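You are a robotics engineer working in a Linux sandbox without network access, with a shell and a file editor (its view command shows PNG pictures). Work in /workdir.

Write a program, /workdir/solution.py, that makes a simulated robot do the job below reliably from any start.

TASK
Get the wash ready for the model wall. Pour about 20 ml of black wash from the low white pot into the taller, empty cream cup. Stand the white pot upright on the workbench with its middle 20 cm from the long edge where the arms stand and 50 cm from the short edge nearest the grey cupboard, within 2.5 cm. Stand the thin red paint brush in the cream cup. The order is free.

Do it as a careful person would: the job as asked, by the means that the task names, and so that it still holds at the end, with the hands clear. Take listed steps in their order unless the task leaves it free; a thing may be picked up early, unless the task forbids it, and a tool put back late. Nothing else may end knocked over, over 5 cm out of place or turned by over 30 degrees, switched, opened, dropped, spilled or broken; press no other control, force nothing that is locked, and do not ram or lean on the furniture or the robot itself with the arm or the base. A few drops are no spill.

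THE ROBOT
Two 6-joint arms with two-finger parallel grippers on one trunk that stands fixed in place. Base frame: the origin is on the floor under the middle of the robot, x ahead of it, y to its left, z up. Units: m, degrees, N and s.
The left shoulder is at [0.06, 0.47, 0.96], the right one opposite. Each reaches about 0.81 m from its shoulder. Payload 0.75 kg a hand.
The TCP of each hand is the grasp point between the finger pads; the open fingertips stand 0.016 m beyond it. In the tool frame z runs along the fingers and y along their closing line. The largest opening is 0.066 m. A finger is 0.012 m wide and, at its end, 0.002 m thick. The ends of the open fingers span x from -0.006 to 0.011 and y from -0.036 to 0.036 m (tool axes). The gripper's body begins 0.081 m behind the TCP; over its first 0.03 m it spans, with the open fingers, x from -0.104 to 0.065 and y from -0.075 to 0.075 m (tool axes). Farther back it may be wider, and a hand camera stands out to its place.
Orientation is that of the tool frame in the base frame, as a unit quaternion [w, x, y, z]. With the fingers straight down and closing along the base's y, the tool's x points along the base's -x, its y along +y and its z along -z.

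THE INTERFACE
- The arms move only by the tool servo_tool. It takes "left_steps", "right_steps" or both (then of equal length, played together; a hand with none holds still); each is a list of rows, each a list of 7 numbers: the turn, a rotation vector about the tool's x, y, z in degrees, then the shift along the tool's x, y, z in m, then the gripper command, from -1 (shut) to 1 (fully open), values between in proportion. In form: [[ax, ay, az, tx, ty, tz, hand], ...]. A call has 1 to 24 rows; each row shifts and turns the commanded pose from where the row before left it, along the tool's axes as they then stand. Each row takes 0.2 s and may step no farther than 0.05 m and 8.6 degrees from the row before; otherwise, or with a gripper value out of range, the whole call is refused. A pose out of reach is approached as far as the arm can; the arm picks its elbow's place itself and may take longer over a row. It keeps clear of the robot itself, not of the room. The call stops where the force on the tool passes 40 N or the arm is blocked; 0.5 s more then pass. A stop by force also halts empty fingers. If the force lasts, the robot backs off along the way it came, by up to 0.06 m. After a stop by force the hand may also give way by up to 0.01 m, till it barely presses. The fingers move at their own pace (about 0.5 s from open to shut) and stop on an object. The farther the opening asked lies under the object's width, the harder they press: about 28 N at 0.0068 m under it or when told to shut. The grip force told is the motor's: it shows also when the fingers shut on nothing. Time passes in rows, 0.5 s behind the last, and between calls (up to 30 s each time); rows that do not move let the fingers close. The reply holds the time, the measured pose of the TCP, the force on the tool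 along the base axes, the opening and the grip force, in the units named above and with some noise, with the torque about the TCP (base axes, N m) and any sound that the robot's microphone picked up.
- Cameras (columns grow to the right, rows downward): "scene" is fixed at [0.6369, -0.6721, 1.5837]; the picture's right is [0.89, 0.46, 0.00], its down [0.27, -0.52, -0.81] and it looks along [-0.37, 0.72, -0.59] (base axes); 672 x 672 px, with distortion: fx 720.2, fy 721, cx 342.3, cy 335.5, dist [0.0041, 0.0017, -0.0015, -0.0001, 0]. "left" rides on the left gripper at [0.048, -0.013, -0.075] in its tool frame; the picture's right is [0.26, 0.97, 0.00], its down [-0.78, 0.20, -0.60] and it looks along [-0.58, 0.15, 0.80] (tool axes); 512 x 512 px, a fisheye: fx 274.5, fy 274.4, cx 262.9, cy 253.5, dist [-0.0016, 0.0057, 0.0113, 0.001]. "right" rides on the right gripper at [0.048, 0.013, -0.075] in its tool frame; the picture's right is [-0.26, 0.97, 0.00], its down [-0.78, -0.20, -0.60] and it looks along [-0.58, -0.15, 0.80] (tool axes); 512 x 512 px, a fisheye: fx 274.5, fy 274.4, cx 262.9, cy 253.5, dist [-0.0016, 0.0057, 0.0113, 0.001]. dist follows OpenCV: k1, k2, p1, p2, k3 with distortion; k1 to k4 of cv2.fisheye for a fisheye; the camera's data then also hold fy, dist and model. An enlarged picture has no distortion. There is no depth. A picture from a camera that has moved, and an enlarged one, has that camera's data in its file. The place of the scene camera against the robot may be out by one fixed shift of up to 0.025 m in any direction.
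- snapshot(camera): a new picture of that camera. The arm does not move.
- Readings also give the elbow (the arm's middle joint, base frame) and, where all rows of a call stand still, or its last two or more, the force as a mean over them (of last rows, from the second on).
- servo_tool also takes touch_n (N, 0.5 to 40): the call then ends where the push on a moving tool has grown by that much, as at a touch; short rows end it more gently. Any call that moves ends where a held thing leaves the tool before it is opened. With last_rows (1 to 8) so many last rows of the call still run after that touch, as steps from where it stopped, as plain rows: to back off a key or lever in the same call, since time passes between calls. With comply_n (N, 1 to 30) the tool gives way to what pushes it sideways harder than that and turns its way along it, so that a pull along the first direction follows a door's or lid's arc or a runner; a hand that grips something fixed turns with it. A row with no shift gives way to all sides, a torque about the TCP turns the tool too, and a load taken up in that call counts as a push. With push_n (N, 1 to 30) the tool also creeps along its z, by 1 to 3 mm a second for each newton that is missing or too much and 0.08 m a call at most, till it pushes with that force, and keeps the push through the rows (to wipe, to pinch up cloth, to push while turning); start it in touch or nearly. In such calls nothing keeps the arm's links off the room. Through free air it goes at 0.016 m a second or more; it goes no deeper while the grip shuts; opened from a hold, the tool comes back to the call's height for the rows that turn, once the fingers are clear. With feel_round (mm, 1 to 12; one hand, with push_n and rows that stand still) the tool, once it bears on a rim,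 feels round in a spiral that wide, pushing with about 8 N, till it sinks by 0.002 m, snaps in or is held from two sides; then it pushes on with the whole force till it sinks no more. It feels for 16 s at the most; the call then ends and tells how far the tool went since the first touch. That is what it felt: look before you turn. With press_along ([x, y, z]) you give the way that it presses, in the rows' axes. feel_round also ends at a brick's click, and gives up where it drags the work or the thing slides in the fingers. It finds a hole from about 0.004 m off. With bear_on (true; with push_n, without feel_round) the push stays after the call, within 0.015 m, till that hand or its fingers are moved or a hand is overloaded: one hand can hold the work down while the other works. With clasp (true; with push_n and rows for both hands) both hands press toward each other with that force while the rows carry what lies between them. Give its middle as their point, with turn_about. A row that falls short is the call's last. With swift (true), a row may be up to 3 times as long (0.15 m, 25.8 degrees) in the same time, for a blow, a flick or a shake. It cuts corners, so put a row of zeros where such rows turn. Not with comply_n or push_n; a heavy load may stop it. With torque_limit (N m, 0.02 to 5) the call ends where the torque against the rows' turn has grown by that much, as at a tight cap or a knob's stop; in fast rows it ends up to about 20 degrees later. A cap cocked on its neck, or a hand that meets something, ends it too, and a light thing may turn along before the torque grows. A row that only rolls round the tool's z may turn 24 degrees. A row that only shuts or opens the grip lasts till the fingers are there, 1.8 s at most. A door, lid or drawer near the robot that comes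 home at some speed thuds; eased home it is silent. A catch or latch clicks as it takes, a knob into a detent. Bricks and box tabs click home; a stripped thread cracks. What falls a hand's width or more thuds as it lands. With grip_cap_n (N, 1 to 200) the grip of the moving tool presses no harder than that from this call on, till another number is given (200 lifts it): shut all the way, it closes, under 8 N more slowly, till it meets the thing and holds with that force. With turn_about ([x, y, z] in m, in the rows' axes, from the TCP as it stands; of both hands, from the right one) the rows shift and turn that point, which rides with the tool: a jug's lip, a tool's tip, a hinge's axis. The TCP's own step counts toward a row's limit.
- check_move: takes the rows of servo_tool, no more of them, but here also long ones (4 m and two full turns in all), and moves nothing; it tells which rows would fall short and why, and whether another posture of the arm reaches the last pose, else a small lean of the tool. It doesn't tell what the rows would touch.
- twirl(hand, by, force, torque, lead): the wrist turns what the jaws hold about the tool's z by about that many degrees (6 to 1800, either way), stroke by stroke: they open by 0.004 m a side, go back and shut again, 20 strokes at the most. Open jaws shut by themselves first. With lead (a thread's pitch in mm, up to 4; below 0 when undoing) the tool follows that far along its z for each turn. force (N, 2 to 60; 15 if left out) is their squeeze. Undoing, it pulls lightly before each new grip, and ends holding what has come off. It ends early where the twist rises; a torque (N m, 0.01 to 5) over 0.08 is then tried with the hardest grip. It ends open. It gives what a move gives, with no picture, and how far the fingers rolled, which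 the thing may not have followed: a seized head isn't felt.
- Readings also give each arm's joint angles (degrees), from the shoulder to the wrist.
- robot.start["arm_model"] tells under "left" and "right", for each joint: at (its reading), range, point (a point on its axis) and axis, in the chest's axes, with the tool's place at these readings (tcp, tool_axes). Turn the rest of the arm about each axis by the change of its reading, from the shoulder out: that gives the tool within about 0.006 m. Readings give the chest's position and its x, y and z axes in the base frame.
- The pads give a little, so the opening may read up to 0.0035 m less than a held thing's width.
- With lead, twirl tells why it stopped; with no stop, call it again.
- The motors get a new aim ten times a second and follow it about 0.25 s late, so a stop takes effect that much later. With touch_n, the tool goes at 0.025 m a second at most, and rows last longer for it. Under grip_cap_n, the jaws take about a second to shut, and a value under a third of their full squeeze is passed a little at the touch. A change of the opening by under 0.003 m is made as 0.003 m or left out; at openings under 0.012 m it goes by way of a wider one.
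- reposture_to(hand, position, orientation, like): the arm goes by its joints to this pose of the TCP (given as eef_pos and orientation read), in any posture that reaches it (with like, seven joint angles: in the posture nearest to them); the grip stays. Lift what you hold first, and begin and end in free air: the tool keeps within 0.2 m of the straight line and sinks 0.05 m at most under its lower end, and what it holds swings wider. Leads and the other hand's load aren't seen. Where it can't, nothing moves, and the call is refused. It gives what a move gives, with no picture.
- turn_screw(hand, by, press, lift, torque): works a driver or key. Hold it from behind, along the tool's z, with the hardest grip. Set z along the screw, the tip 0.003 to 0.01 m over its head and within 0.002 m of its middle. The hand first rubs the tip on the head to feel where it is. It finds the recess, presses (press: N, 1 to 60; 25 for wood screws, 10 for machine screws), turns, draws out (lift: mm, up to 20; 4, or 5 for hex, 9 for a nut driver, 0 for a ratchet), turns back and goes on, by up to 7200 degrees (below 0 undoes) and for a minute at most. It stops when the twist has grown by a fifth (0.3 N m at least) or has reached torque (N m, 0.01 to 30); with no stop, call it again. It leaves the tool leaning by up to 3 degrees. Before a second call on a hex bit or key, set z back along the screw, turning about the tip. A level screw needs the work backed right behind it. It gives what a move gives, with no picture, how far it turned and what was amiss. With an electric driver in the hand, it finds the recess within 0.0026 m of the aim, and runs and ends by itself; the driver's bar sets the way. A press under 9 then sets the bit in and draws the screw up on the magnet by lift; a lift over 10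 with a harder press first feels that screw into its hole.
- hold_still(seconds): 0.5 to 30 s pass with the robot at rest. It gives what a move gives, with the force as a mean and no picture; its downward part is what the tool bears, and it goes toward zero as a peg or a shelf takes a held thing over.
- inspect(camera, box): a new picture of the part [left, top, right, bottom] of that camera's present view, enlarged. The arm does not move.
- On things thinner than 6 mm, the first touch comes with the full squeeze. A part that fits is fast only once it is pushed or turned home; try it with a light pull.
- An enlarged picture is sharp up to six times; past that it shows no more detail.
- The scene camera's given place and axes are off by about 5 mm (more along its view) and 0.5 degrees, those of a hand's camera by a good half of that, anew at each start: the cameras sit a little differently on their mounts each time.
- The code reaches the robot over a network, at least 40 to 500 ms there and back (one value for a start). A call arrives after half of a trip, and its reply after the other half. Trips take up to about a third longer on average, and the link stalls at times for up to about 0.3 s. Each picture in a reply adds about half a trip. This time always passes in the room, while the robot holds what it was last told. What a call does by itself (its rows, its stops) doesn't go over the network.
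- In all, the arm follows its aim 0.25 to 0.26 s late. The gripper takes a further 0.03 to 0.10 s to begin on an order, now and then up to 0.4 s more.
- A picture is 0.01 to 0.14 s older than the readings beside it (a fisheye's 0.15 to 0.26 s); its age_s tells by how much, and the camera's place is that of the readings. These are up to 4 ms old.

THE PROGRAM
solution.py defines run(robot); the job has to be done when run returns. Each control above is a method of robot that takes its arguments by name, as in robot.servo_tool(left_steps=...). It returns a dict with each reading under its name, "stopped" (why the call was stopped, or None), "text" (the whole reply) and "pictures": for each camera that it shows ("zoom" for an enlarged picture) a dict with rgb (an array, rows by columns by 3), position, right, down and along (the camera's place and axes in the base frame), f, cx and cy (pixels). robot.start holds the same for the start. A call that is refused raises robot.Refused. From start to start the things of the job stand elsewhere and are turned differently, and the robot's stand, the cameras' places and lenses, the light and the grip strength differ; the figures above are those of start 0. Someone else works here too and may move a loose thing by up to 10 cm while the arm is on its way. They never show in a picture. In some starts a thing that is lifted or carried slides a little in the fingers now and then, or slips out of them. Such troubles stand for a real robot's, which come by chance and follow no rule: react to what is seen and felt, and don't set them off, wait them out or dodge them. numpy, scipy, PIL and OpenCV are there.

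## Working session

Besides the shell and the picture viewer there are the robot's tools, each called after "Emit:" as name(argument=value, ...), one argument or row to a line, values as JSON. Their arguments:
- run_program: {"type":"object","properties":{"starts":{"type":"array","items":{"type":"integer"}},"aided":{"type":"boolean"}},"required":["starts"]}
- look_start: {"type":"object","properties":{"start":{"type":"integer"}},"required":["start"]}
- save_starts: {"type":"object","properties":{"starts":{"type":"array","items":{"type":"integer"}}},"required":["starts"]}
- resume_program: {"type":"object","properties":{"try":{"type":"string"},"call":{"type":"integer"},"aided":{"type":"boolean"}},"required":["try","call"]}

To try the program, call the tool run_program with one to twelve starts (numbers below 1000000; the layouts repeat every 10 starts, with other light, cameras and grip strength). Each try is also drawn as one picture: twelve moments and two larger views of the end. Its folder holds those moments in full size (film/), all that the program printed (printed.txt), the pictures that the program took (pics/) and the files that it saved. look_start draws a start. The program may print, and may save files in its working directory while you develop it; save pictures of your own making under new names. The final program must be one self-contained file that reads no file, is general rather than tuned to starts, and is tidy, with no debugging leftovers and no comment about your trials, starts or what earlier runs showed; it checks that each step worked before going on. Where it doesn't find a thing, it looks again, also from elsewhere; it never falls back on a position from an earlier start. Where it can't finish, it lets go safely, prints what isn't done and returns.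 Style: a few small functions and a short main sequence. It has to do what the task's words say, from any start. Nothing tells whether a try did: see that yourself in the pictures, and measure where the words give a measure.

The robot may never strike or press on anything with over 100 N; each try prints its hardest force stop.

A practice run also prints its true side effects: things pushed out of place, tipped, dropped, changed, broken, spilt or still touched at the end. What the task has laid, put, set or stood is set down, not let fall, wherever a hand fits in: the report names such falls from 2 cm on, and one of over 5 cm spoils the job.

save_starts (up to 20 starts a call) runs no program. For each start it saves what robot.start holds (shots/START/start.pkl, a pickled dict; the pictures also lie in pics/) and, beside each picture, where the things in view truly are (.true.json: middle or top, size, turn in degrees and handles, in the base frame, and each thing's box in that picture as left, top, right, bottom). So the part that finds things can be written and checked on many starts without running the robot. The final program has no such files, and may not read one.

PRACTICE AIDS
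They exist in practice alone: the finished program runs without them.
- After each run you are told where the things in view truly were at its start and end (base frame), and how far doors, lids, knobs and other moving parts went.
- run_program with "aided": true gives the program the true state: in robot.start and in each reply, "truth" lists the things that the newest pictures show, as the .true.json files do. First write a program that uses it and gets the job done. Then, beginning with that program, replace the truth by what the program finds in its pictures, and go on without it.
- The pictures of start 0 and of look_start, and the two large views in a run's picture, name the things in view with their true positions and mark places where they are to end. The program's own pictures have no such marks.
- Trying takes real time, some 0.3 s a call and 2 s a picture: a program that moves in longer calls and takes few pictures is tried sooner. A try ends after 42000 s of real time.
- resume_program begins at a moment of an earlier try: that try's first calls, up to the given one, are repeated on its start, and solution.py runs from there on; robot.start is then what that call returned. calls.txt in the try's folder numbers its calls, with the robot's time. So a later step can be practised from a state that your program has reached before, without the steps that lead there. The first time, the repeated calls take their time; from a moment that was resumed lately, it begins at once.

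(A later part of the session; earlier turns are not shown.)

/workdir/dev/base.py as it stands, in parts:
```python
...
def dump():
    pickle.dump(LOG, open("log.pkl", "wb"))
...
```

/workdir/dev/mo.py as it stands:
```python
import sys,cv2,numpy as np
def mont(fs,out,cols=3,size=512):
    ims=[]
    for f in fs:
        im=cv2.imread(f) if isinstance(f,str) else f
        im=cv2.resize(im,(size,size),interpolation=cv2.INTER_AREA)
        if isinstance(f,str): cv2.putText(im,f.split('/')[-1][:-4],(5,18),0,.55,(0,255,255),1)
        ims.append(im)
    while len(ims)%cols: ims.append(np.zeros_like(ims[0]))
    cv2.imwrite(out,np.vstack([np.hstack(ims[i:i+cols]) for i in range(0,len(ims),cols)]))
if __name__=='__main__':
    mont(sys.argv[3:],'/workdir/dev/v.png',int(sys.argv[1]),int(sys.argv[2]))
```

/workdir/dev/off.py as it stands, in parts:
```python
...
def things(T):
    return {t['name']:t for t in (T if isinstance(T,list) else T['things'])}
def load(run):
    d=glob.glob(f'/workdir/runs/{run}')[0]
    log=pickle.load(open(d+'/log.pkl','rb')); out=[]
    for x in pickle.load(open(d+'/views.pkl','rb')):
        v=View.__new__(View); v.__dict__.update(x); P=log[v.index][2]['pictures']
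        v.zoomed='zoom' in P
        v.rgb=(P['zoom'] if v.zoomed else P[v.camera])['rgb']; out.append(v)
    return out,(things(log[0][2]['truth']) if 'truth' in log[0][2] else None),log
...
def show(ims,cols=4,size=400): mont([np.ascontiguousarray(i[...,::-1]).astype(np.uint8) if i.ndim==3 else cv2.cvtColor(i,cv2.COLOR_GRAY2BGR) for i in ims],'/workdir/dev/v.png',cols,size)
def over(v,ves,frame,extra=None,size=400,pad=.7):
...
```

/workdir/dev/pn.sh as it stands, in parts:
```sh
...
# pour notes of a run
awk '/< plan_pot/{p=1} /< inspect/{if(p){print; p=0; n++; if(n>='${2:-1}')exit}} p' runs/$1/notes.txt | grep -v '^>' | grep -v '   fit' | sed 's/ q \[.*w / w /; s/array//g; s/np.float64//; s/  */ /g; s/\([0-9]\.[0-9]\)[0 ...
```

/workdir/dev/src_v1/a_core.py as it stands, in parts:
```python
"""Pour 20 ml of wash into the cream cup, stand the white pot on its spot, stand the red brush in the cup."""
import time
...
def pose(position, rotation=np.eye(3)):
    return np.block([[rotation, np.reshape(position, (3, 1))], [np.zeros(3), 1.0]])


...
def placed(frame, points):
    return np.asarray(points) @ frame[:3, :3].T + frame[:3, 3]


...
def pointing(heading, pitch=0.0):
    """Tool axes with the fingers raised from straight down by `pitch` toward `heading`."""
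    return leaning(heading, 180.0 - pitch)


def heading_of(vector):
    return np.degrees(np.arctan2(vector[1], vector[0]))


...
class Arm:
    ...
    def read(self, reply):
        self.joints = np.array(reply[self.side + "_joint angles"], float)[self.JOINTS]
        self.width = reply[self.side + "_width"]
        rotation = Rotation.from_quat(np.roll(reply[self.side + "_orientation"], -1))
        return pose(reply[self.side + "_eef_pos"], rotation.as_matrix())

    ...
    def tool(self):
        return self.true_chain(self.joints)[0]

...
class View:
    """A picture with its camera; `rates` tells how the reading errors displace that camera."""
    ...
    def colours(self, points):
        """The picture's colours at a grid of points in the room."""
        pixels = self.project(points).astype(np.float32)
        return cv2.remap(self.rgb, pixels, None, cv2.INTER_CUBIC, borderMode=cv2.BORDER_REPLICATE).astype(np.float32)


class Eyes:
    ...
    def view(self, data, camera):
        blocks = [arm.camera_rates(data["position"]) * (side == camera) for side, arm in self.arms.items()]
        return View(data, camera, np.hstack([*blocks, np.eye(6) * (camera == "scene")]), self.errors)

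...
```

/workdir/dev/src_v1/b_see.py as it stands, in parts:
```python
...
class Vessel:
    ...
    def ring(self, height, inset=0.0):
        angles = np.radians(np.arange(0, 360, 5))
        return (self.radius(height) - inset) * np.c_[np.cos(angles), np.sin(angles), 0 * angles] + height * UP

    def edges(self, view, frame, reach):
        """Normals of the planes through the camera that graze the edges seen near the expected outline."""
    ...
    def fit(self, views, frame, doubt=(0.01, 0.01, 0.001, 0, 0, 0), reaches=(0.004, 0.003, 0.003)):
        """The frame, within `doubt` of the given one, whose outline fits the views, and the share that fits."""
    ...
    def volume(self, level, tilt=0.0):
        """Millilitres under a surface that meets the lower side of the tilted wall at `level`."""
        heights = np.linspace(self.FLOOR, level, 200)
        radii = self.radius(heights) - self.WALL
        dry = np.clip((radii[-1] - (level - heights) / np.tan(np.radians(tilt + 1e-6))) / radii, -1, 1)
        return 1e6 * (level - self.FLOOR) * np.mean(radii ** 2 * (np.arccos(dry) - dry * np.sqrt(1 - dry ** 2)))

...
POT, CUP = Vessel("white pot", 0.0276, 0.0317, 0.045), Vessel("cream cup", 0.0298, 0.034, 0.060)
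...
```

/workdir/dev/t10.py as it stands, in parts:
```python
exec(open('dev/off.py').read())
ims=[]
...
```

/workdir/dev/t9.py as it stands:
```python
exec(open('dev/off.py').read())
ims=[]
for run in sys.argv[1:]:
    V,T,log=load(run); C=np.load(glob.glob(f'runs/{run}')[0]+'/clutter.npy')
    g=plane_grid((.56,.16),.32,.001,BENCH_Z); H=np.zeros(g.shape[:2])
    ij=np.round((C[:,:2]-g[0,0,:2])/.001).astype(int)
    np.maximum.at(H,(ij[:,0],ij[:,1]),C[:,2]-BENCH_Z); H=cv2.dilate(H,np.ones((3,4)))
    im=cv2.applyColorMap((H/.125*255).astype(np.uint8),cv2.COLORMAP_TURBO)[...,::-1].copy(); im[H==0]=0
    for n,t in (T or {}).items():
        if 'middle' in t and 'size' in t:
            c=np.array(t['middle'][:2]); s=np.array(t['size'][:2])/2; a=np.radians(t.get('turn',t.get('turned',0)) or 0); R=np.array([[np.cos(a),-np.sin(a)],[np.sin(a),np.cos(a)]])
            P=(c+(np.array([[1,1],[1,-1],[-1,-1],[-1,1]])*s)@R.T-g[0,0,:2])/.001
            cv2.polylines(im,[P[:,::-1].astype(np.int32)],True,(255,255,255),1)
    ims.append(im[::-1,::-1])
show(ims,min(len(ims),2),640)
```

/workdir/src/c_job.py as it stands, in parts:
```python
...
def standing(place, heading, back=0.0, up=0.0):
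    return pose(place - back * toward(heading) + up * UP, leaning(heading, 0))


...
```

View /workdir/dev/v.png

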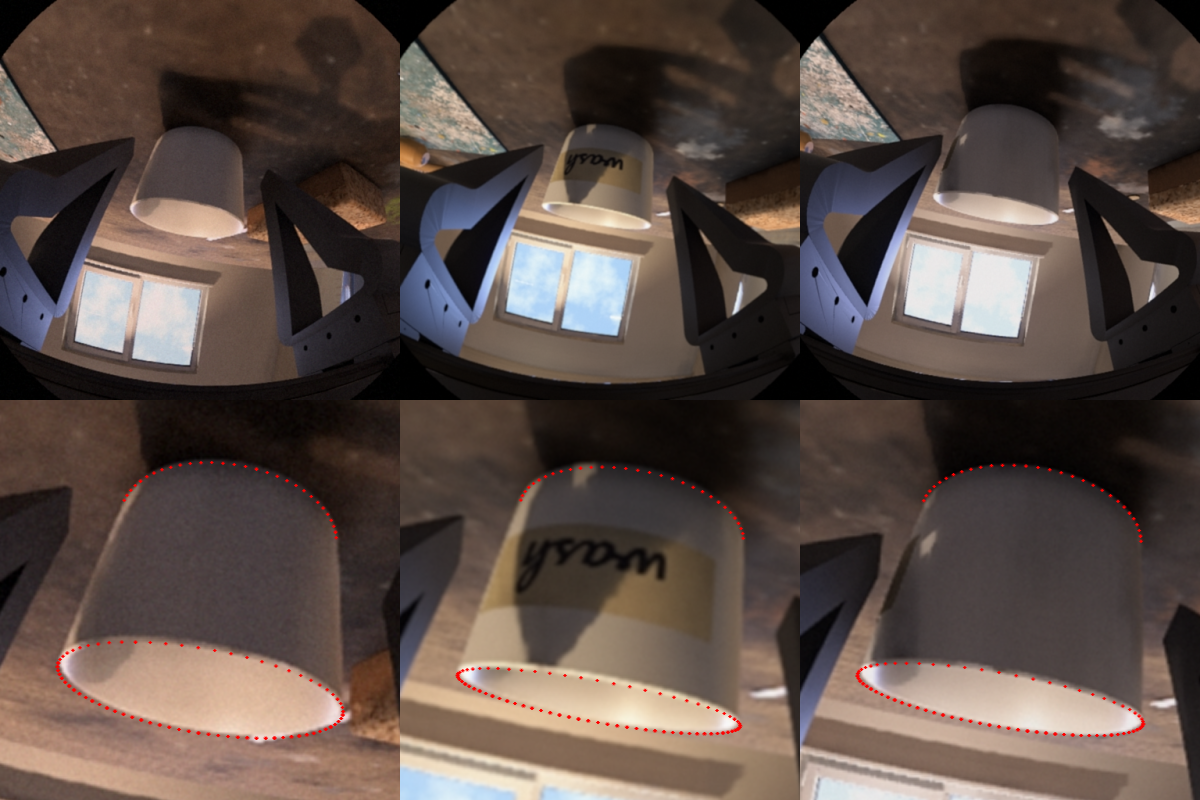

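```bash
cd /workdir && cat > dev/t11.py <<'E'
exec(open('dev/off.py').read())
R=[]
for s in range(40,50):
    log=pickle.load(open(f'runs/021_start{s}/log.pkl','rb'))
    for i,(n,k,r) in enumerate(log):
        if n=='servo_tool':
            side='left' if 'left_steps' in k else 'right'
            R.append((s,i,r[side+'_joint angles'][3],r[side+'_joint angles'][5],np.linalg.norm(r[side+'_ft_force'])))
    if s==43: print(log[79][2]['text'][:900]); print(np.round(log[79][1]['left_steps'][:4],4))
R=np.array(R)
for lo in range(10,130,10):
    m=(R[:,2]>=lo)&(R[:,2]<lo+10)
    if m.any(): print(lo,m.sum(),np.percentile(R[m,4],[50,90,100]).round())
print(R[np.argsort(-R[:,4])[:8]])
E
python3 dev/t11.py
cat > dev/t12.py <<'E'
exec(open('dev/off.py').read())
import re
ims=[]
for s in map(int,sys.argv[2:]):
    run=f'{sys.argv[1]}_start{s}'; V,T,log=load(run); L=open(f'runs/{run}/notes.txt').read().split('\n')
    for a,b in zip(L,L[1:]):
        if b.startswith('< inspect') and 'cream cup' in b:
            i=int(re.search(r'cup (\d+)',a)[1]); v=[v for v in V if v.index==i][0]
            if i<60: continue
            im=cv2.resize(v.rgb,(300,300)); cv2.putText(im,f"{s} {i} "+re.search(r"cup', (?:np.float64\()?([\d.]{1,4})",b)[1],(5,20),0,.6,(255,255,0),2); ims.append(im)
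show(ims[:20],5,300)
E
python3 dev/t12.py 021 40 41 43 45 46 48 49
```

```text
clock: 175.6
left_eef_pos: [0.6849, 0.2203, 1.004]
left_orientation: [0.311, 0.211, 0.926, -0.032]
left_ft_force: [-33.3, 14.3, -10.1]
left_moment: [-0.21, -0.4, -0.07]
left_width: 0.0579
left_grasp_force: 26.1
left_joint angles: [22.4, 46.1, 0.0, 36.3, -2.5, 61.3, -2.8]
left_elbow: [0.2982, 0.372, 1.1252]
right_eef_pos: [0.2739, -0.3994, 1.1436]
right_orientation: [0.347, -0.478, 0.773, 0.231]
right_ft_force: [0.2, -1.3, 2.2]
right_moment: [-0.01, 0.19, 0.13]
right_width: 0.066
right_grasp_force: 0.0
right_joint angles: [-23.9, -36.9, 0.0, 119.6, 49.4, 94.3, -82.0]
right_elbow: [-0.061, -0.4159, 1.2359]
left joints allow a turn about the tool's z of: [170.0, -170.0]
chest position: [0.0001, -0.0, 0.9599]
chest axes: [[1.0, 0.0, 0.0], [0.0, 1.0, 0.0], [0.0, 0.0, 1.0]]
stops so far: 1, the hardest at 40 N
stopped in row 3 (left hand): the force on the tool passed its limit at 40 N (the re
[[ 1.1776 -2.2121  1.5006 -0.0067  0.0022 -0.0268 -1.    ]
 [ 1.418  -0.0426  1.9191  0.0058 -0.0033 -0.0044 -1.    ]
 [ 1.4259 -0.0418  1.9131  0.0056 -0.0039 -0.0043 -1.    ]
 [ 1.4187 -0.0403  1.8944  0.0055 -0.0042 -0.0042 -1.    ]]
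20 5 [21. 33. 38.]
30 34 [29. 34. 38.]
40 89 [19. 31. 35.]
50 140 [23. 29. 33.]
60 255 [20. 26. 31.]
70 247 [11. 21. 27.]
80 139 [12. 20. 23.]
90 189 [10. 17. 24.]
100 156 [ 9. 15. 20.]
110 228 [11. 14. 18.]
120 232 [11. 13. 16.]
[[ 43.      77.      29.1     64.8     38.1215]
 [ 43.      79.      36.3     61.3     37.6217]
 [ 43.      51.      38.4     66.      35.3351]
 [ 47.     195.      46.8     58.6     34.6337]
 [ 41.      15.      36.     111.3     34.4179]
 [ 43.      16.      35.4    111.6     34.0839]
 [ 47.      39.      49.9    103.7     34.0801]
 [ 46.      15.      33.5    112.5     33.4621]]
```

View /workdir/dev/v.png

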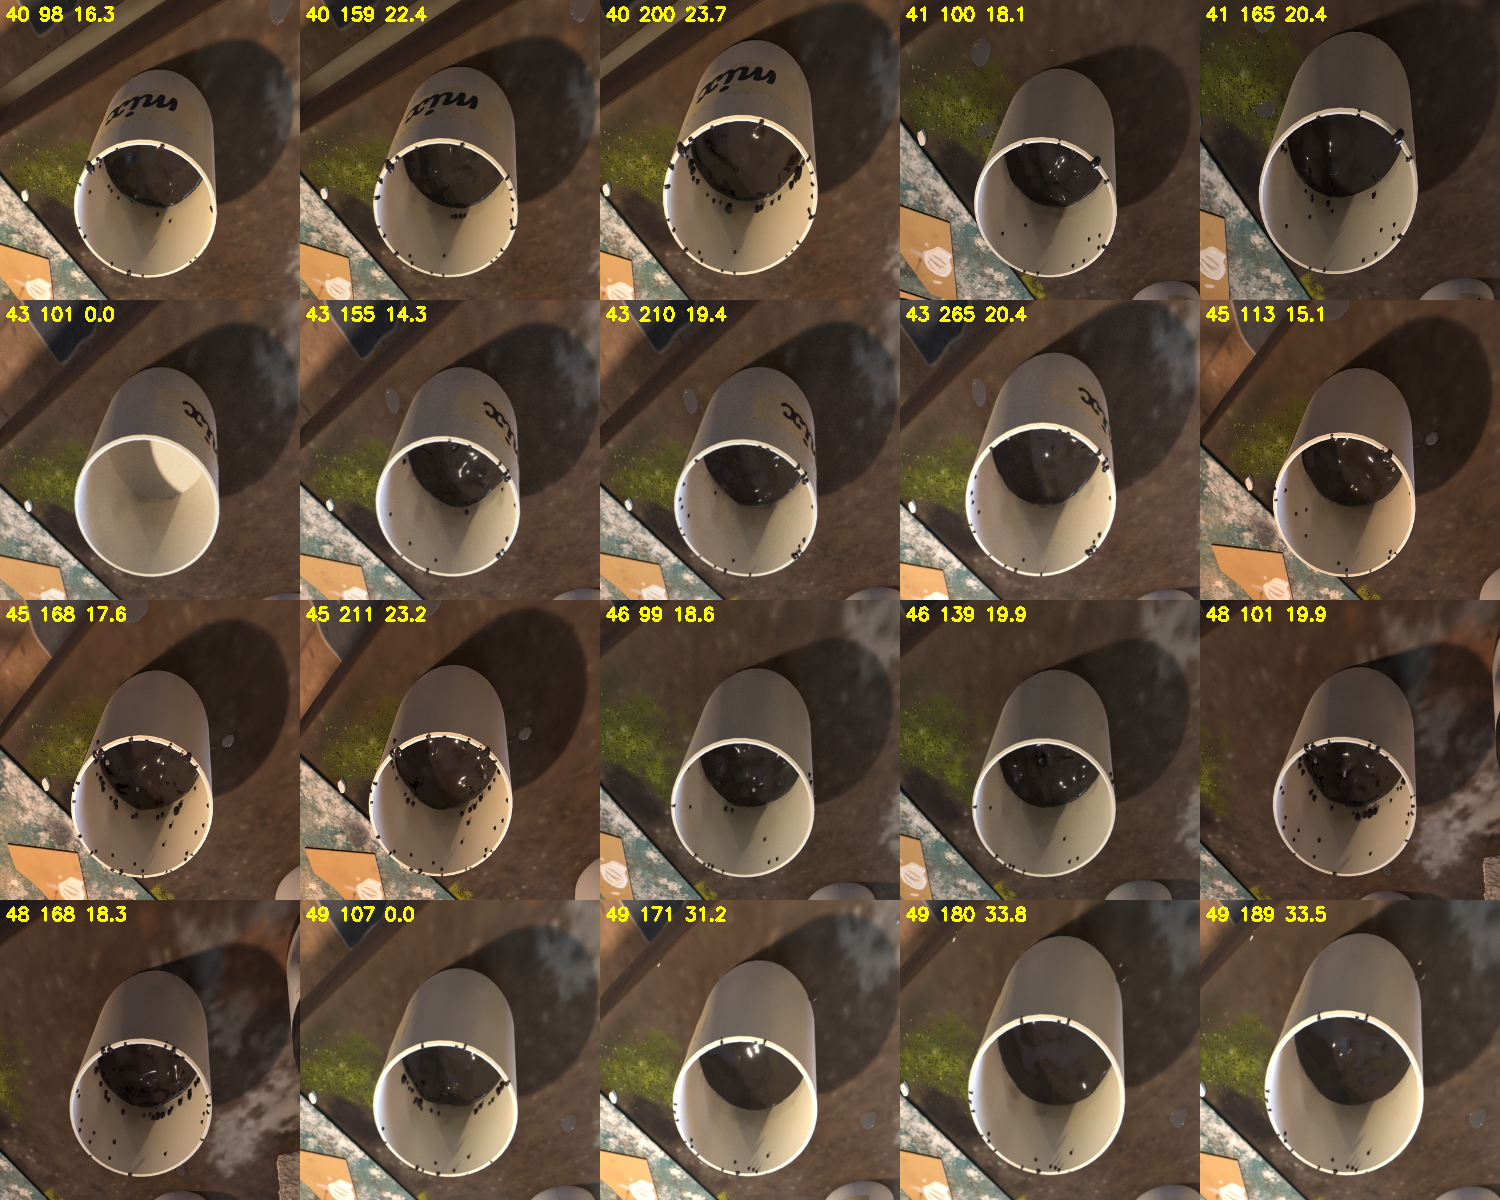

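```bash
cd /workdir && cat > dev/t13.py <<'E'
exec(open('dev/off.py').read())
import re
D=[]
for run in sys.argv[1:]:
  for d in sorted(glob.glob(f'runs/{run}_start*')):
    r=d[5:]; V,T,log=load(r); L=open(f'{d}/notes.txt').read().split('\n')
    for a,b in zip(L,L[1:]):
        if b.startswith('< inspect'):
            m=re.search(r'(cup|pot) (\d+) \[(.*)\]',a); i=int(m[2]); v=[v for v in V if v.index==i][0]
            if r[-2:] in('42','44','47') and i>55: continue
            D.append((r,i,m[1],v.__dict__,np.array(m[3].split(),float)))
pickle.dump(D,open('dev/zooms.pkl','wb')); print(len(D))
E
python3 dev/t13.py 014 015 016 021
cat > dev/t14.py <<'E'
exec(open('dev/off.py').read())
def content(self, view, frame):
    heights = np.arange(-0.004, 0.03, 0.0001)
    wall = np.array([self.ring(height, self.WALL) for height in heights])
    eye = placed(np.linalg.inv(frame), view.position)
    way_out = wall[0] + (eye - wall[0]) * (self.height - heights[0]) / (eye[2] - heights[0])
    seen = np.linalg.norm(way_out[:, :2], axis=-1) < self.rim - self.WALL - 0.001
    light = view.colours(placed(frame, wall[:, seen])).mean(-1)
    below, above = np.median(light[:40]), np.percentile(light[-80:], 60, axis=0)
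    dry = cv2.morphologyEx((light > (below+above)/2).astype(np.uint8), cv2.MORPH_OPEN, np.ones((6,2)))
    dry[:60]=0
    lev=heights[dry.argmax(0)]
    im=np.repeat(view.colours(placed(frame, wall[:, seen])),4,1); 
    for k,e in enumerate(dry.argmax(0)): im[e:e+2,4*k:4*k+4]=(255,0,0)
    q=np.percentile(lev,[20,35,50,65,80])
    return below/np.median(above), seen.sum(), self.volume(q.mean()), im[::-1]
ims=[]
for r,i,n,d,p in pickle.load(open('dev/zooms.pkl','rb')):
    v=View.__new__(View); v.__dict__.update(d); ves=CUP if n=='cup' else POT
    c=content(ves,v,pose(p)); print(r,i,n,'old %.1f'%ves.content(v,pose(p)),'ratio %.2f n %d new %.1f'%c[:3])
    im=cv2.resize(c[3].clip(0,255),(180,180)); cv2.putText(im,f"{r[-2:]} {i} {n}",(5,15),0,.5,(0,0,255),1); ims.append(im)
show(ims,9,160)
E
python3 dev/t14.py
```

```text
63
014_start31 22 pot old 21.3 ratio 0.30 n 29 new 21.6
014_start31 25 cup old 21.2 ratio 0.34 n 25 new 22.8
014_start31 28 cup old 22.5 ratio 0.33 n 25 new 23.3
015_start31 26 pot old 21.1 ratio 0.29 n 31 new 21.4
015_start31 29 cup old 22.2 ratio 0.35 n 26 new 23.6
015_start31 32 cup old 21.9 ratio 0.36 n 25 new 23.2
016_start31 23 pot old 22.2 ratio 0.30 n 28 new 22.5
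016_start31 26 cup old 19.4 ratio 0.36 n 25 new 22.9
016_start31 29 cup old 20.9 ratio 0.35 n 25 new 22.1
021_start40 49 cup old 0.0 ratio 0.82 n 27 new 20.5
021_start40 52 pot old 41.5 ratio 0.26 n 29 new 42.0
021_start40 98 cup old 0.0 ratio 0.36 n 25 new 22.5
021_start40 101 pot old 22.9 ratio 0.29 n 29 new 23.4
021_start40 159 cup old 22.7 ratio 0.36 n 25 new 26.1
021_start40 168 pot old 18.6 ratio 0.27 n 31 new 18.8
021_start40 200 cup old 23.7 ratio 0.35 n 28 new 31.2
021_start41 49 cup old 0.0 ratio 0.80 n 27 new 22.1
021_start41 52 pot old 39.8 ratio 0.23 n 29 new 40.1
021_start41 100 cup old 18.1 ratio 0.31 n 26 new 19.1
021_start41 109 pot old 22.2 ratio 0.28 n 29 new 22.5
021_start41 165 cup old 20.4 ratio 0.37 n 29 new 23.8
021_start42 49 cup old 0.0 ratio 0.77 n 24 new 15.9
021_start42 52 pot old 45.7 ratio 0.23 n 29 new 45.9
021_start43 50 cup old 0.0 ratio 0.80 n 25 new 21.4
021_start43 53 pot old 44.1 ratio 0.22 n 29 new 44.5
021_start43 101 cup old 0.0 ratio 0.80 n 26 new 18.5
021_start43 104 pot old 44.1 ratio 0.24 n 30 new 44.6
021_start43 155 cup old 14.4 ratio 0.29 n 25 new 18.5
021_start43 158 pot old 27.6 ratio 0.30 n 29 new 28.2
021_start43 210 cup old 19.4 ratio 0.33 n 25 new 21.4
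021_start43 219 pot old 24.4 ratio 0.30 n 28 new 25.1
021_start43 265 cup old 20.7 ratio 0.31 n 27 new 23.2
021_start44 50 cup old 0.0 ratio 0.84 n 25 new 25.6
021_start44 53 pot old 43.4 ratio 0.21 n 27 new 43.7
021_start45 50 cup old 0.0 ratio 0.76 n 26 new 15.3
021_start45 53 pot old 43.4 ratio 0.27 n 30 new 43.7
021_start45 113 cup old 15.1 ratio 0.31 n 27 new 20.5
021_start45 116 pot old 26.7 ratio 0.31 n 31 new 27.0
021_start45 168 cup old 17.6 ratio 0.28 n 28 new 20.4
021_start45 177 pot old 23.8 ratio 0.29 n 30 new 23.9
021_start45 211 cup old 23.0 ratio 0.31 n 27 new 22.6
021_start46 49 cup old 0.0 ratio 0.83 n 25 new 24.8
021_start46 52 pot old 41.7 ratio 0.23 n 30 new 42.1
021_start46 99 cup old 18.4 ratio 0.33 n 26 new 21.0
021_start46 108 pot old 24.2 ratio 0.30 n 29 new 24.7
021_start46 139 cup old 19.7 ratio 0.38 n 26 new 21.4
021_start47 49 cup old 0.0 ratio 0.75 n 25 new 12.6
021_start47 52 pot old 43.6 ratio 0.22 n 29 new 43.8
021_start48 49 cup old 0.0 ratio 0.84 n 25 new 24.8
021_start48 52 pot old 41.5 ratio 0.23 n 29 new 41.8
021_start48 101 cup old 19.9 ratio 0.29 n 26 new 21.5
021_start48 110 pot old 22.4 ratio 0.29 n 30 new 23.0
021_start48 168 cup old 18.4 ratio 0.27 n 26 new 20.8
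021_start49 50 cup old 0.0 ratio 0.82 n 25 new 22.9
021_start49 53 pot old 37.5 ratio 0.25 n 30 new 38.1
021_start49 107 cup old 0.0 ratio 0.40 n 24 new 29.8
021_start49 110 pot old 16.7 ratio 0.28 n 28 new 17.4
021_start49 171 cup old 31.2 ratio 0.39 n 24 new 32.4
021_start49 180 cup old 33.8 ratio 0.38 n 27 new 35.4
021_start49 189 cup old 33.5 ratio 0.37 n 27 new 34.1
021_start49 198 cup old 33.5 ratio 0.38 n 27 new 34.7
021_start49 207 pot old 0.0 ratio 0.75 n 31 new 13.8
021_start49 238 cup old 33.3 ratio 0.41 n 26 new 34.3
```

View /workdir/dev/v.png

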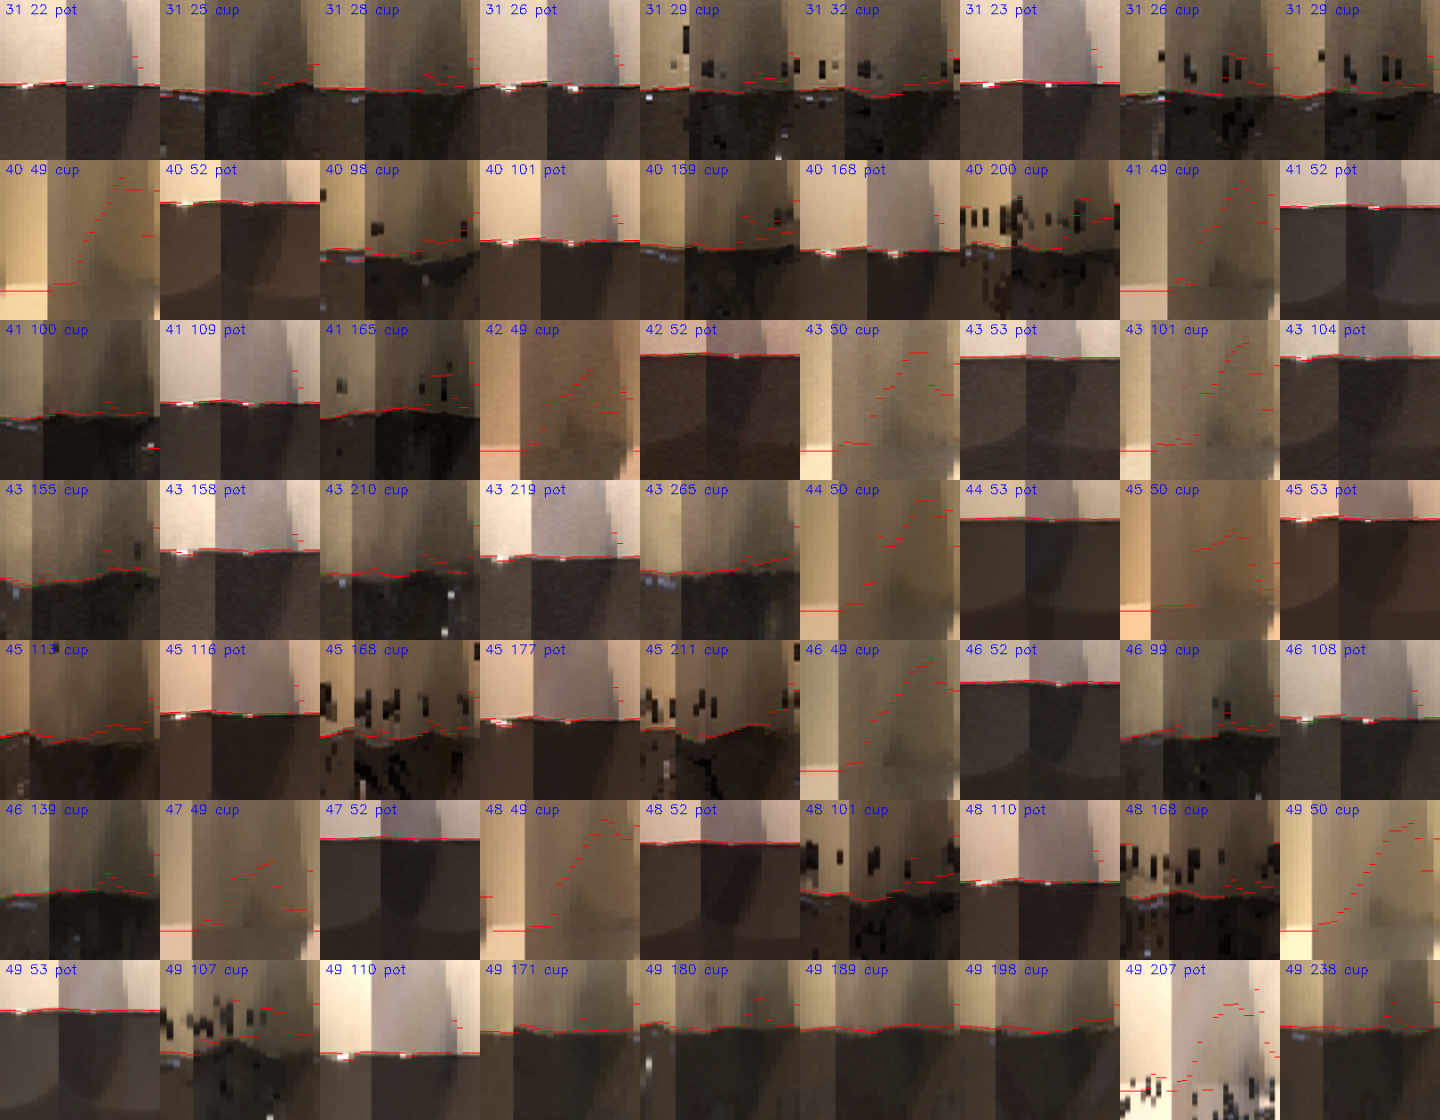

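```bash
cd /workdir && cat > dev/t15.py <<'E'
exec(open('dev/off.py').read())
for s in map(int,sys.argv[2:]):
    log=pickle.load(open(f'runs/{sys.argv[1]}_start{s}/log.pkl','rb')); last={}; out=[]
    for i,(n,k,r) in enumerate(log):
        if 'truth' not in r or not r.get('pictures'): continue
        T=r['truth']; T=T if isinstance(T,list) else T['things']
        for t in T:
            nm=t['name']
            if nm in('lid','wash pot','foam offcut') or 'middle' not in t or sum(x['name']==nm for x in T)>1: continue
            m=np.array(t['middle'])
            if nm in last and np.linalg.norm(m-last[nm][1])>.0012 and (nm!='red paint brush' or m[2]<.9): out.append(f"{nm[:12]} {last[nm][0]}-{i} {(m-last[nm][1] if 'red' not in nm else m).round(3).tolist()}"+(f" {t.get('turn')}" if 'red' in nm else ''))
            last[nm]=(i,m)
    print(s,'; '.join(out))
E
python3 dev/t15.py 021 40 41 42 43 44 45 46 47 48 49; for s in 41 44; do echo == $s; grep -B7 -A1 "TROUBLE\|xxxx" runs/021_start$s/notes.txt | head -0; awk '/< find_brush/{p=1} p' runs/021_start$s/notes.txt | grep -v '^>' | grep -v ' left ' | sed 's/ q \[.* w / w /; s/array//g; s/  */ /g' | cut -c1-120 | grep -A4 STOP; done
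```

```text
40 
41 
42 
43 
44 
45 
46 
47 
48 
49 
== 41
STOP 133 stopped in row 3 (right hand): the force on the tool changed by as much as was asked; the commanded pose now li
 mv 133 right 264.6 [ 0.36 -0.153 0.889] err [-1.4 -0.1 27.4] [ 0.1 0.3 -0. ] w 0.024
 mv 135 right 267.2 [ 0.364 -0.149 0.901] err [2.4 2.7 3.4] [ 0.6 -0.5 0.4] w 0.0
 mv 139 right 272.5 [ 0.365 -0.148 1.023] err [1.3 0.8 3.1] [ 0.5 -0.5 0. ] w 0.0
 mv 141 right 280.1 [ 0.28 -0.401 1.145] err [ 0.2 -1.1 4.6] [ 0.9 -0.9 -0.2] w 0.0
--
STOP 159 stopped in row 11 (right hand): the force on the tool changed by as much as was asked; the commanded pose now l
 mv 159 right 306.5 [ 0.362 -0.152 0.878] err [-0.6 0.4 15.3] [-0. -0. 0.1] w 0.024
 mv 161 right 309.5 [ 0.364 -0.149 0.895] err [ 2.5 3. -2.8] [ 0.7 -0.5 -0.1] w 0.0062
 mv 162 right 312.7 [ 0.364 -0.148 1.079] err [ 0.1 0.1 -1.1] [ 0.7 -0.5 0.2] w 0.0062
 fit cream cup 164 [0.4116 0.2035 0.8583] 0.92
== 44
STOP 244 stopped in row 2 (right hand): the force on the tool changed by as much as was asked; the commanded pose now li
 mv 244 right 486.0 [ 0.309 -0.201 0.89 ] err [-0.4 -0.5 28.5] [-0.1 0.1 -0.1] w 0.0241
 mv 246 right 489.1 [ 0.306 -0.194 0.898] err [-3.3 5.8 -0.1] [-0.1 -0.6 1.4] w 0.0
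 mv 250 right 495.5 [ 0.304 -0.192 1.017] err [-2.3 2.7 -2.6] [-0.1 -0.6 1.1] w 0.0
 mv 252 right 503.6 [ 0.273 -0.402 1.138] err [-6.5 -2.6 -1.7] [0.6 0.2 0.3] w 0.0
--
STOP 271 stopped in row 3 (right hand): the force on the tool changed by as much as was asked; the commanded pose now li
 mv 271 right 535.1 [ 0.308 -0.2 0.889] err [-0.9 -1. 26.8] [-0.5 0.5 -0.7] w 0.0238
 mv 273 right 538.2 [ 0.312 -0.199 0.899] err [3.4 0.6 1.4] [ 0.1 -0.5 0.1] w 0.0
 mv 277 right 544.6 [ 0.315 -0.201 1.02 ] err [ 3. -1.2 -0.2] [ 0.2 -0.2 0.1] w 0.0
 mv 279 right 552.7 [ 0.274 -0.401 1.141] err [-5.8 -2. 0.8] [ 0.9 -0.6 0. ] w 0.0
--
STOP 297 stopped in row 11 (right hand): the force on the tool changed by as much as was asked; the commanded pose now l
 mv 297 right 584.7 [ 0.31 -0.199 0.877] err [ 0. 0.9 14.7] [-0.3 -0.2 0.5] w 0.0241
 mv 299 right 588.2 [ 0.315 -0.194 0.898] err [ 5.8 5.5 -0.3] [ 1. -1.1 0.1] w 0.0063
 mv 300 right 591.7 [ 0.313 -0.193 1.083] err [-1.8 0.8 2.8] [ 1. -0.8 0.2] w 0.0063
 fit cream cup 302 [0.3882 0.1778 0.8602] 1.0
```

```bash
cd /workdir && grep -h -A1 "^STOP.*asked" runs/021_start*/notes.txt | grep " mv" | sed 's/\[ */[/g; s/  */ /g' | awk '{printf "%s z=%s left=%s | ", $3, $7, $11}' ; echo; python3 - <<'E'
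import pickle
log=pickle.load(open('/workdir/runs/021_start49/log.pkl','rb'))
for i in (0,1,2,3,4): print(log[i][0],[k for k in log[i][2] if 'left' not in k and 'right' not in k], len(log[i][2].get('truth',[])))
print(str(log[4][2].get('truth'))[:600])
E
```

```text
left z=0.889] left=17.5] | left z=0.899] left=29. | right z=0.876] left=13.5] | left z=0.891] left=14.7] | right z=0.889] left=27.4] | right z=0.878] left=15.3] | right z=0.875] left=12.3] | right z=0.89 left=-0.5 | right z=0.889] left=26.8] | right z=0.877] left=14.7] | left z=0.888] left=19.8] | left z=0.897] left=18.7] | right z=0.876] left=14.6] | left z=0.895] left=16.4] | right z=0.876] left=13.7] | left z=0.895] left=16.6] | right z=0.893] left=30. | right z=0.877] left=15.4] | left z=0.896] left=17.9] | right z=0.883] left=20.5] | right z=0.875] left=12.1] | left z=0.891] left=16. | left z=0.901] left=29.6] | right z=0.879] left=17.6] | 
start ['stopped', 'text', 'clock', 'chest position', 'chest axes', 'truth', 'pictures', 'arm_model'] 16
snapshot ['stopped', 'text', 'taken', 'truth', 'pictures'] 16
servo_tool ['stopped', 'text', 'clock', 'chest position', 'chest axes', 'truth', 'pictures'] 16
snapshot ['stopped', 'text', 'taken', 'truth', 'pictures'] 16
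servo_tool ['stopped', 'text', 'clock', 'chest position', 'chest axes', 'truth', 'pictures'] 16
[{'name': 'wash pot', 'centre': [0.633, 0.138, 0.883], 'size': [0.064, 0.062, 0.045], 'yaw': -40.0, 'tilt': 0, 'foot_top_z': [0.86, 0.905]}, {'name': 'mixing cup', 'centre': [0.399, 0.13, 0.89], 'size': [0.068, 0.066, 0.06], 'yaw': -34.0, 'tilt': 0, 'foot_top_z': [0.86, 0.92]}, {'name': 'workbench', 'top': [0.75, -0.19, 0.86], 'size': [1.64, 0.76], 'yaw': 90.0}, {'name': 'red paint brush', 'centre': [0.359, -0.232, 0.867], 'size': [0.18, 0.009, 0.009], 'yaw': 91.0, 'tilt': 9, 'foot_top_z': [0.86, 0.874]}, {'name': 'model wall', 'centre': [0.456, -0.15, 0.895], 'size': [0.122, 0.037, 0.064], 'y
```

```bash
cd /workdir && sed -i "s/'middle'/'centre'/g; s/t.get('turn')/t.get('yaw')/" dev/t15.py && sed -i "s/'middle'/'centre'/g; s/t.get('turn',t.get('turned',0))/t.get('yaw')/" dev/t9.py && python3 dev/t15.py 021 40 41 42 43 44 45 46 47 48 49
cat > dev/t16.py <<'E'
exec(open('dev/off.py').read())
import re
ims=[]
for s in map(int,sys.argv[2:]):
    run=f'{sys.argv[1]}_start{s}'; V,T,log=load(run)
    for v in V:
        if hasattr(v,'pot'):
            f=v.pot; t=things(log[v.index-1][2]['truth']); p=t['wash pot']; c=T['mixing cup']['centre']
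            g,sh=POT.fit([v],f,(0.004, 0.004, 0.004, 0.1, 0.1, 0),(.003,.002,.002))
            N=open(f'runs/{run}/notes.txt').read(); cb=np.array(re.findall(r"cream cup', .*?array\(\[(.*?)\]",N.split(f'READY {v.index}')[0])[-1].split(','),float)
            print(s,v.index,'tilt believed %.1f refit %.1f true %s'%(np.degrees(np.arccos(f[2,2])),np.degrees(np.arccos(g[2,2])),p['tilt']),'rel err',((np.array(p['centre'])-c-(placed(f,[0,0,.0225])-cb-[0,0,.03]))*1000).round(1),'foot',p['foot_top_z'][0], 'hdg %.0f'%heading_of(f[:3,2]))
            ims.append(v.rgb)
show(ims,6,250)
E
python3 dev/t16.py 021 40 41 43 45 46 48 49
```

```text
40 
41 
42 
43 red paint br 234-236 [0.361, -0.257, 0.867] 61.0
44 mixing cup 314-325 [0.001, -0.001, 0.0]
45 small model  66-71 [0.0, 0.009, 0.0]
46 mixing cup 150-161 [-0.003, 0.002, 0.0]
47 mixing cup 288-299 [0.002, -0.001, 0.0]
48 mixing cup 180-191 [0.003, 0.0, 0.0]
49 mixing cup 250-261 [-0.011, 0.007, 0.0]
40 81 tilt believed 32.3 refit 32.3 true 36 rel err [1.1 1.4 1.1] foot 0.918 hdg -108
40 138 tilt believed 44.7 refit 44.8 true 48 rel err [1.4 0.1 3.6] foot 0.917 hdg -107
41 82 tilt believed 33.4 refit 32.6 true 36 rel err [-0.8  0.7 -1.4] foot 0.915 hdg -108
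43 134 tilt believed 31.2 refit 30.9 true 33 rel err [-1.3  0.8 -1.3] foot 0.915 hdg -116
43 189 tilt believed 41.4 refit 40.8 true 43 rel err [-1.2  1.2 -1.6] foot 0.915 hdg -116
45 92 tilt believed 31.5 refit 31.3 true 33 rel err [0.3 2.1 1.5] foot 0.917 hdg -122
45 149 tilt believed 41.9 refit 41.8 true 43 rel err [-0.4  1.9 -1.1] foot 0.913 hdg -122
46 80 tilt believed 32.3 refit 32.1 true 35 rel err [0.2 2.2 1. ] foot 0.916 hdg -110
48 83 tilt believed 32.4 refit 32.2 true 36 rel err [-1.   1.8  1.3] foot 0.922 hdg -156
49 89 tilt believed 34.8 refit 34.3 true 39 rel err [ 0.1 -0.6  1.7] foot 0.917 hdg -115
49 146 tilt believed 49.8 refit 49.5 true 51 rel err [0.3 0.8 0.8] foot 0.918 hdg -115
```

View /workdir/dev/v.png

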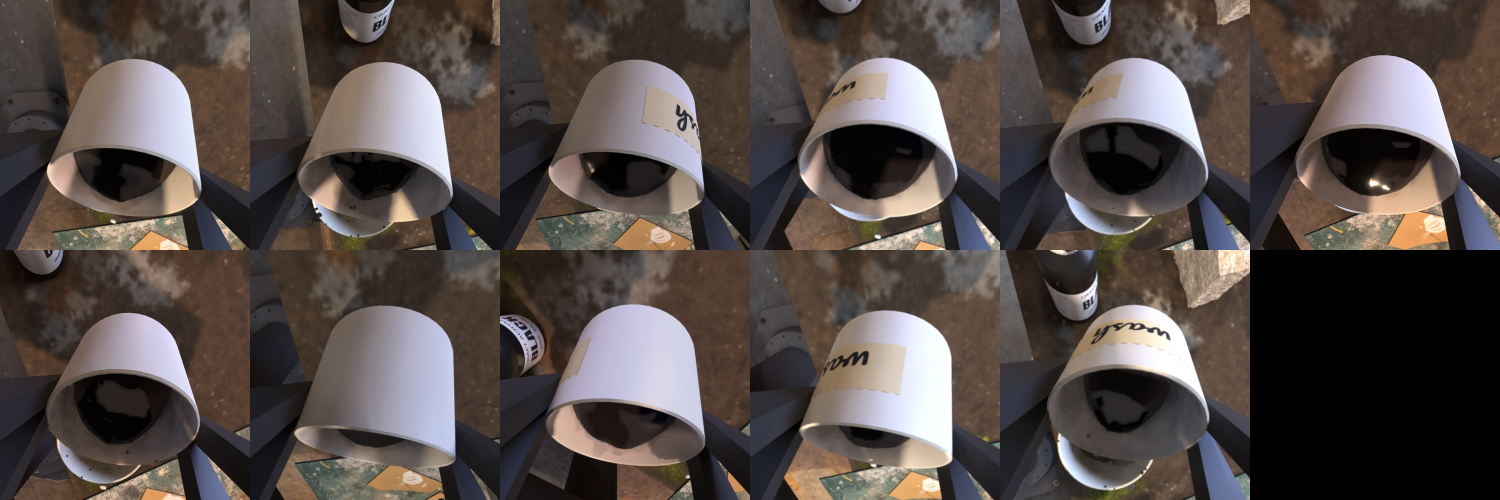

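```bash
cd /workdir && cat > dev/t17.py <<'E'
exec(open('dev/off.py').read())
import re
for s in map(int,sys.argv[2:]):
    run=f'{sys.argv[1]}_start{s}'; V,T,log=load(run); L=open(f'runs/{run}/notes.txt').read().split('\n'); out=[]
    for a,b in zip(L,L[1:]):
        if b.startswith('< plan_pot'): out.append('\n  P'+re.search(r'\[ *([\d]+)',b)[1])
        if b.startswith('< track_pot') and 'fit' in a:
            i=int(re.search(r'pot (\d+)',a)[1]); v=[v for v in V if v.index==i][0]
            A=[np.array(x.split(','),float) for x in re.findall(r'array\(\[(.*?)\]',b)]
            hold=pose(A[0]/1000,Rotation.from_rotvec(A[1],degrees=True).as_matrix()@pointing(0)); f=v.tool@np.linalg.inv(hold)
            p=things(log[i][2]['truth'])['wash pot']
            out.append('[%.1f %.1f|%d h%.0f]'%(-np.degrees(np.arcsin(f[2,0])),np.degrees(np.arcsin(f[2,1])),p['tilt'],-A[1][1]))
    print(s,' '.join(out))
E
python3 dev/t17.py 021 40 41 43 45 46 47 48 49
```

```text
40 
  P30 [-1.2 0.9|0 h29] [-0.5 -0.0|2 h28] [-0.6 -0.4|2 h27] [-0.6 0.1|3 h27] [29.0 0.6|33 h27] [-0.4 -0.6|3 h26] [-3.8 -0.9|3 h22] [-0.1 -0.1|2 h22] 
  P30 [-1.8 0.4|0 h29] [-0.9 -0.3|2 h28] [-0.8 -0.2|2 h27] [-0.5 0.3|3 h27] [41.0 0.2|45 h27] [-1.0 0.5|3 h27] [0.8 -0.3|4 h27] [-2.1 0.0|2 h25]
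41 
  P30 [-2.1 0.3|0 h28] [-0.3 0.1|3 h27] [-0.0 -0.0|3 h27] [0.6 0.7|3 h27] [30.0 0.5|33 h26] [-0.2 0.0|4 h26] [0.7 0.2|4 h27] [0.2 -0.3|3 h27]
43 
  P40 [-2.1 0.2|0 h38] [-1.2 -0.3|2 h37] [0.5 -0.4|3 h38] [0.4 1.1|3 h38] [0.1 0.5|3 h38] [-0.5 0.1|2 h37] 
  P20 [-1.1 -0.1|0 h19] [-0.1 0.4|2 h18] [0.5 0.2|2 h18] [-0.6 0.4|1 h18] [28.6 0.1|30 h18] [-1.5 2.2|2 h16] [0.5 1.7|5 h17] [0.3 -0.3|6 h17] 
  P20 [-0.8 0.3|0 h19] [-0.6 0.1|1 h18] [0.0 -0.2|2 h18] [-0.7 0.9|1 h18] [38.7 0.1|40 h18] [-1.8 1.9|2 h16] [0.8 0.8|4 h17] [1.1 -1.2|4 h18]
45 
  P20 [-1.4 0.4|0 h17] [-0.3 -0.2|2 h17] [0.1 -0.2|3 h17] [-0.1 -0.7|2 h16] [29.1 0.5|31 h17] [0.3 -0.4|2 h17] [0.0 0.9|3 h16] [0.7 0.2|4 h17] 
  P20 [-0.9 1.2|0 h19] [0.0 -0.0|2 h19] [-0.2 -0.6|2 h19] [-0.6 0.4|1 h18] [39.3 0.2|40 h18] [-0.4 0.2|1 h18] [1.1 0.2|3 h19] [-0.2 0.3|2 h18]
46 
  P40 [-1.1 0.6|0 h39] [0.6 -0.0|2 h39] [0.1 0.1|2 h38] [0.1 0.3|3 h38] [29.2 0.5|32 h38] [0.1 0.1|3 h37] [0.4 -0.5|3 h38] [0.8 -0.0|3 h38]
47 
  P40 
  P40 
  P40 
  P40 
  P40 
  P40 [-1.2 3.1|0 h39] [-1.7 0.7|3 h36] [2.3 -0.5|7 h39] [4.0 -3.0|8 h43] [0.7 -0.9|3 h44]
48 
  P30 [-2.2 -0.0|0 h28] [-0.8 0.3|2 h27] [-0.3 0.0|3 h27] [-0.1 -0.2|3 h28] [29.0 0.1|32 h27] [0.1 0.2|4 h27] [0.8 0.6|4 h27] [-0.0 -0.0|3 h27]
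49 
  P40 [-2.0 0.1|0 h38] [-0.9 0.3|2 h37] [-0.5 0.3|3 h36] [1.5 -0.3|4 h37] [31.4 0.4|35 h36] [1.1 -0.2|3 h37] [-1.3 0.1|1 h36] [-0.5 -0.3|2 h35] 
  P20 [-1.6 -0.2|0 h18] [-0.6 0.1|2 h18] [-0.0 -0.5|2 h18] [-1.4 0.9|2 h17] [45.8 0.1|48 h16] [-0.3 1.6|4 h16] [-0.3 -0.5|3 h16] [0.6 0.3|3 h17]
```

```bash
cd /workdir && cat > dev/t18.py <<'E'
exec(open('dev/off.py').read())
import re
D=[]
for s in (40,41,43,45,46,47,48,49):
    run=f'021_start{s}'; V,T,log=load(run); L=open(f'runs/{run}/notes.txt').read().split('\n'); ref=None
    for a,b in zip(L,L[1:]):
        if b.startswith('< plan_pot'): ref=None; k=0
        if b.startswith('< track_pot') and 'fit' in a:
            i=int(re.search(r'pot (\d+)',a)[1]); v=[v for v in V if v.index==i][0]
            A=[np.array(x.split(','),float) for x in re.findall(r'array\(\[(.*?)\]',b)]
            hold=pose(A[0]/1000,Rotation.from_rotvec(A[1],degrees=True).as_matrix()@pointing(0)); f=v.tool@np.linalg.inv(hold)
            if ref is None: ref=np.linalg.inv(standing(f[:3,3],heading_of(f[:3,0])))@v.tool
            D.append((s,i,k,v.__dict__,v.tool@np.linalg.inv(ref),things(log[i][2]['truth'])['wash pot'])); k+=1
pickle.dump(D,open('dev/held.pkl','wb'))
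E
python3 dev/t18.py
cat > dev/t19.py <<'E'
exec(open('dev/off.py').read())
D=pickle.load(open('dev/held.pkl','rb')); ims=[]; RES=[]
for s,i,k,d,f,t in D:
    v=View.__new__(View); v.__dict__.update(d)
    g,sh=POT.fit([v],f,(0.004,0.004,0.004,0,0,0),(.003,.002,.002))
    n=POT.edges(v,g,.002); P=placed(g,POT.shape); M=(P-v.position)@n.T; j=M.argmax(0)
    nl=n@g[:3,:3]; RES+=list(zip(np.degrees(np.arctan2(nl[:,1],np.hypot(nl[:,0],nl[:,2])*np.sign(nl[:,2]))),M.max(0)*1000))
    if k==4: print(s,i,'ref tilt %.1f true %d share %.2f'%(np.degrees(np.arccos(f[2,2])),t['tilt'],sh)); ims.append(over(v,POT,g,size=500,pad=.6))
RES=np.array(RES)
for a in range(-180,180,15):
    m=(RES[:,0]>=a)&(RES[:,0]<a+15); print(a,m.sum(),np.percentile(RES[m,1],[25,50,75]).round(2) if m.any() else '')
show([ims[0],ims[3],ims[7]],3,500)
E
python3 dev/t19.py
```

```text
40 78 ref tilt 32.3 true 33 share 0.97
40 134 ref tilt 44.7 true 45 share 0.97
41 79 ref tilt 33.3 true 33 share 0.92
43 85 ref tilt 2.7 true 3 share 0.96
43 131 ref tilt 30.4 true 30 share 1.00
43 186 ref tilt 40.3 true 40 share 0.96
45 87 ref tilt 31.2 true 31 share 0.97
45 146 ref tilt 41.2 true 40 share 0.97
46 77 ref tilt 31.4 true 32 share 1.00
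47 204 ref tilt 3.1 true 3 share 0.76
48 80 ref tilt 32.0 true 32 share 0.98
49 84 ref tilt 35.1 true 35 share 0.91
49 143 ref tilt 50.0 true 48 share 0.72
-180 378 [-0.51 -0.45 -0.32]
-165 325 [-0.46 -0.33 -0.17]
-150 270 [-0.18 -0.17  0.01]
-135 193 [0.   0.01 0.19]
-120 1503 [0.   0.18 0.2 ]
-105 144 [0.   0.19 0.19]
-90 90 [0.17 0.59 0.76]
-75 138 [0.3  0.46 0.61]
-60 118 [0.16 0.17 0.47]
-45 195 [0.01 0.17 0.33]
-30 338 [-0.17  0.    0.18]
-15 777 [-0.21 -0.2   0.  ]
0 931 [-0.23 -0.21 -0.19]
15 460 [-0.19  0.    0.01]
30 244 [0.18 0.19 0.35]
45 305 [0.32 0.47 0.61]
60 79 [0.43 0.52 0.73]
75 0 
90 0 
105 108 [0.   0.57 0.57]
120 1488 [0.   0.09 0.3 ]
135 220 [-0.18  0.    0.01]
150 272 [-0.33 -0.18 -0.16]
165 334 [-0.5  -0.35 -0.31]
```

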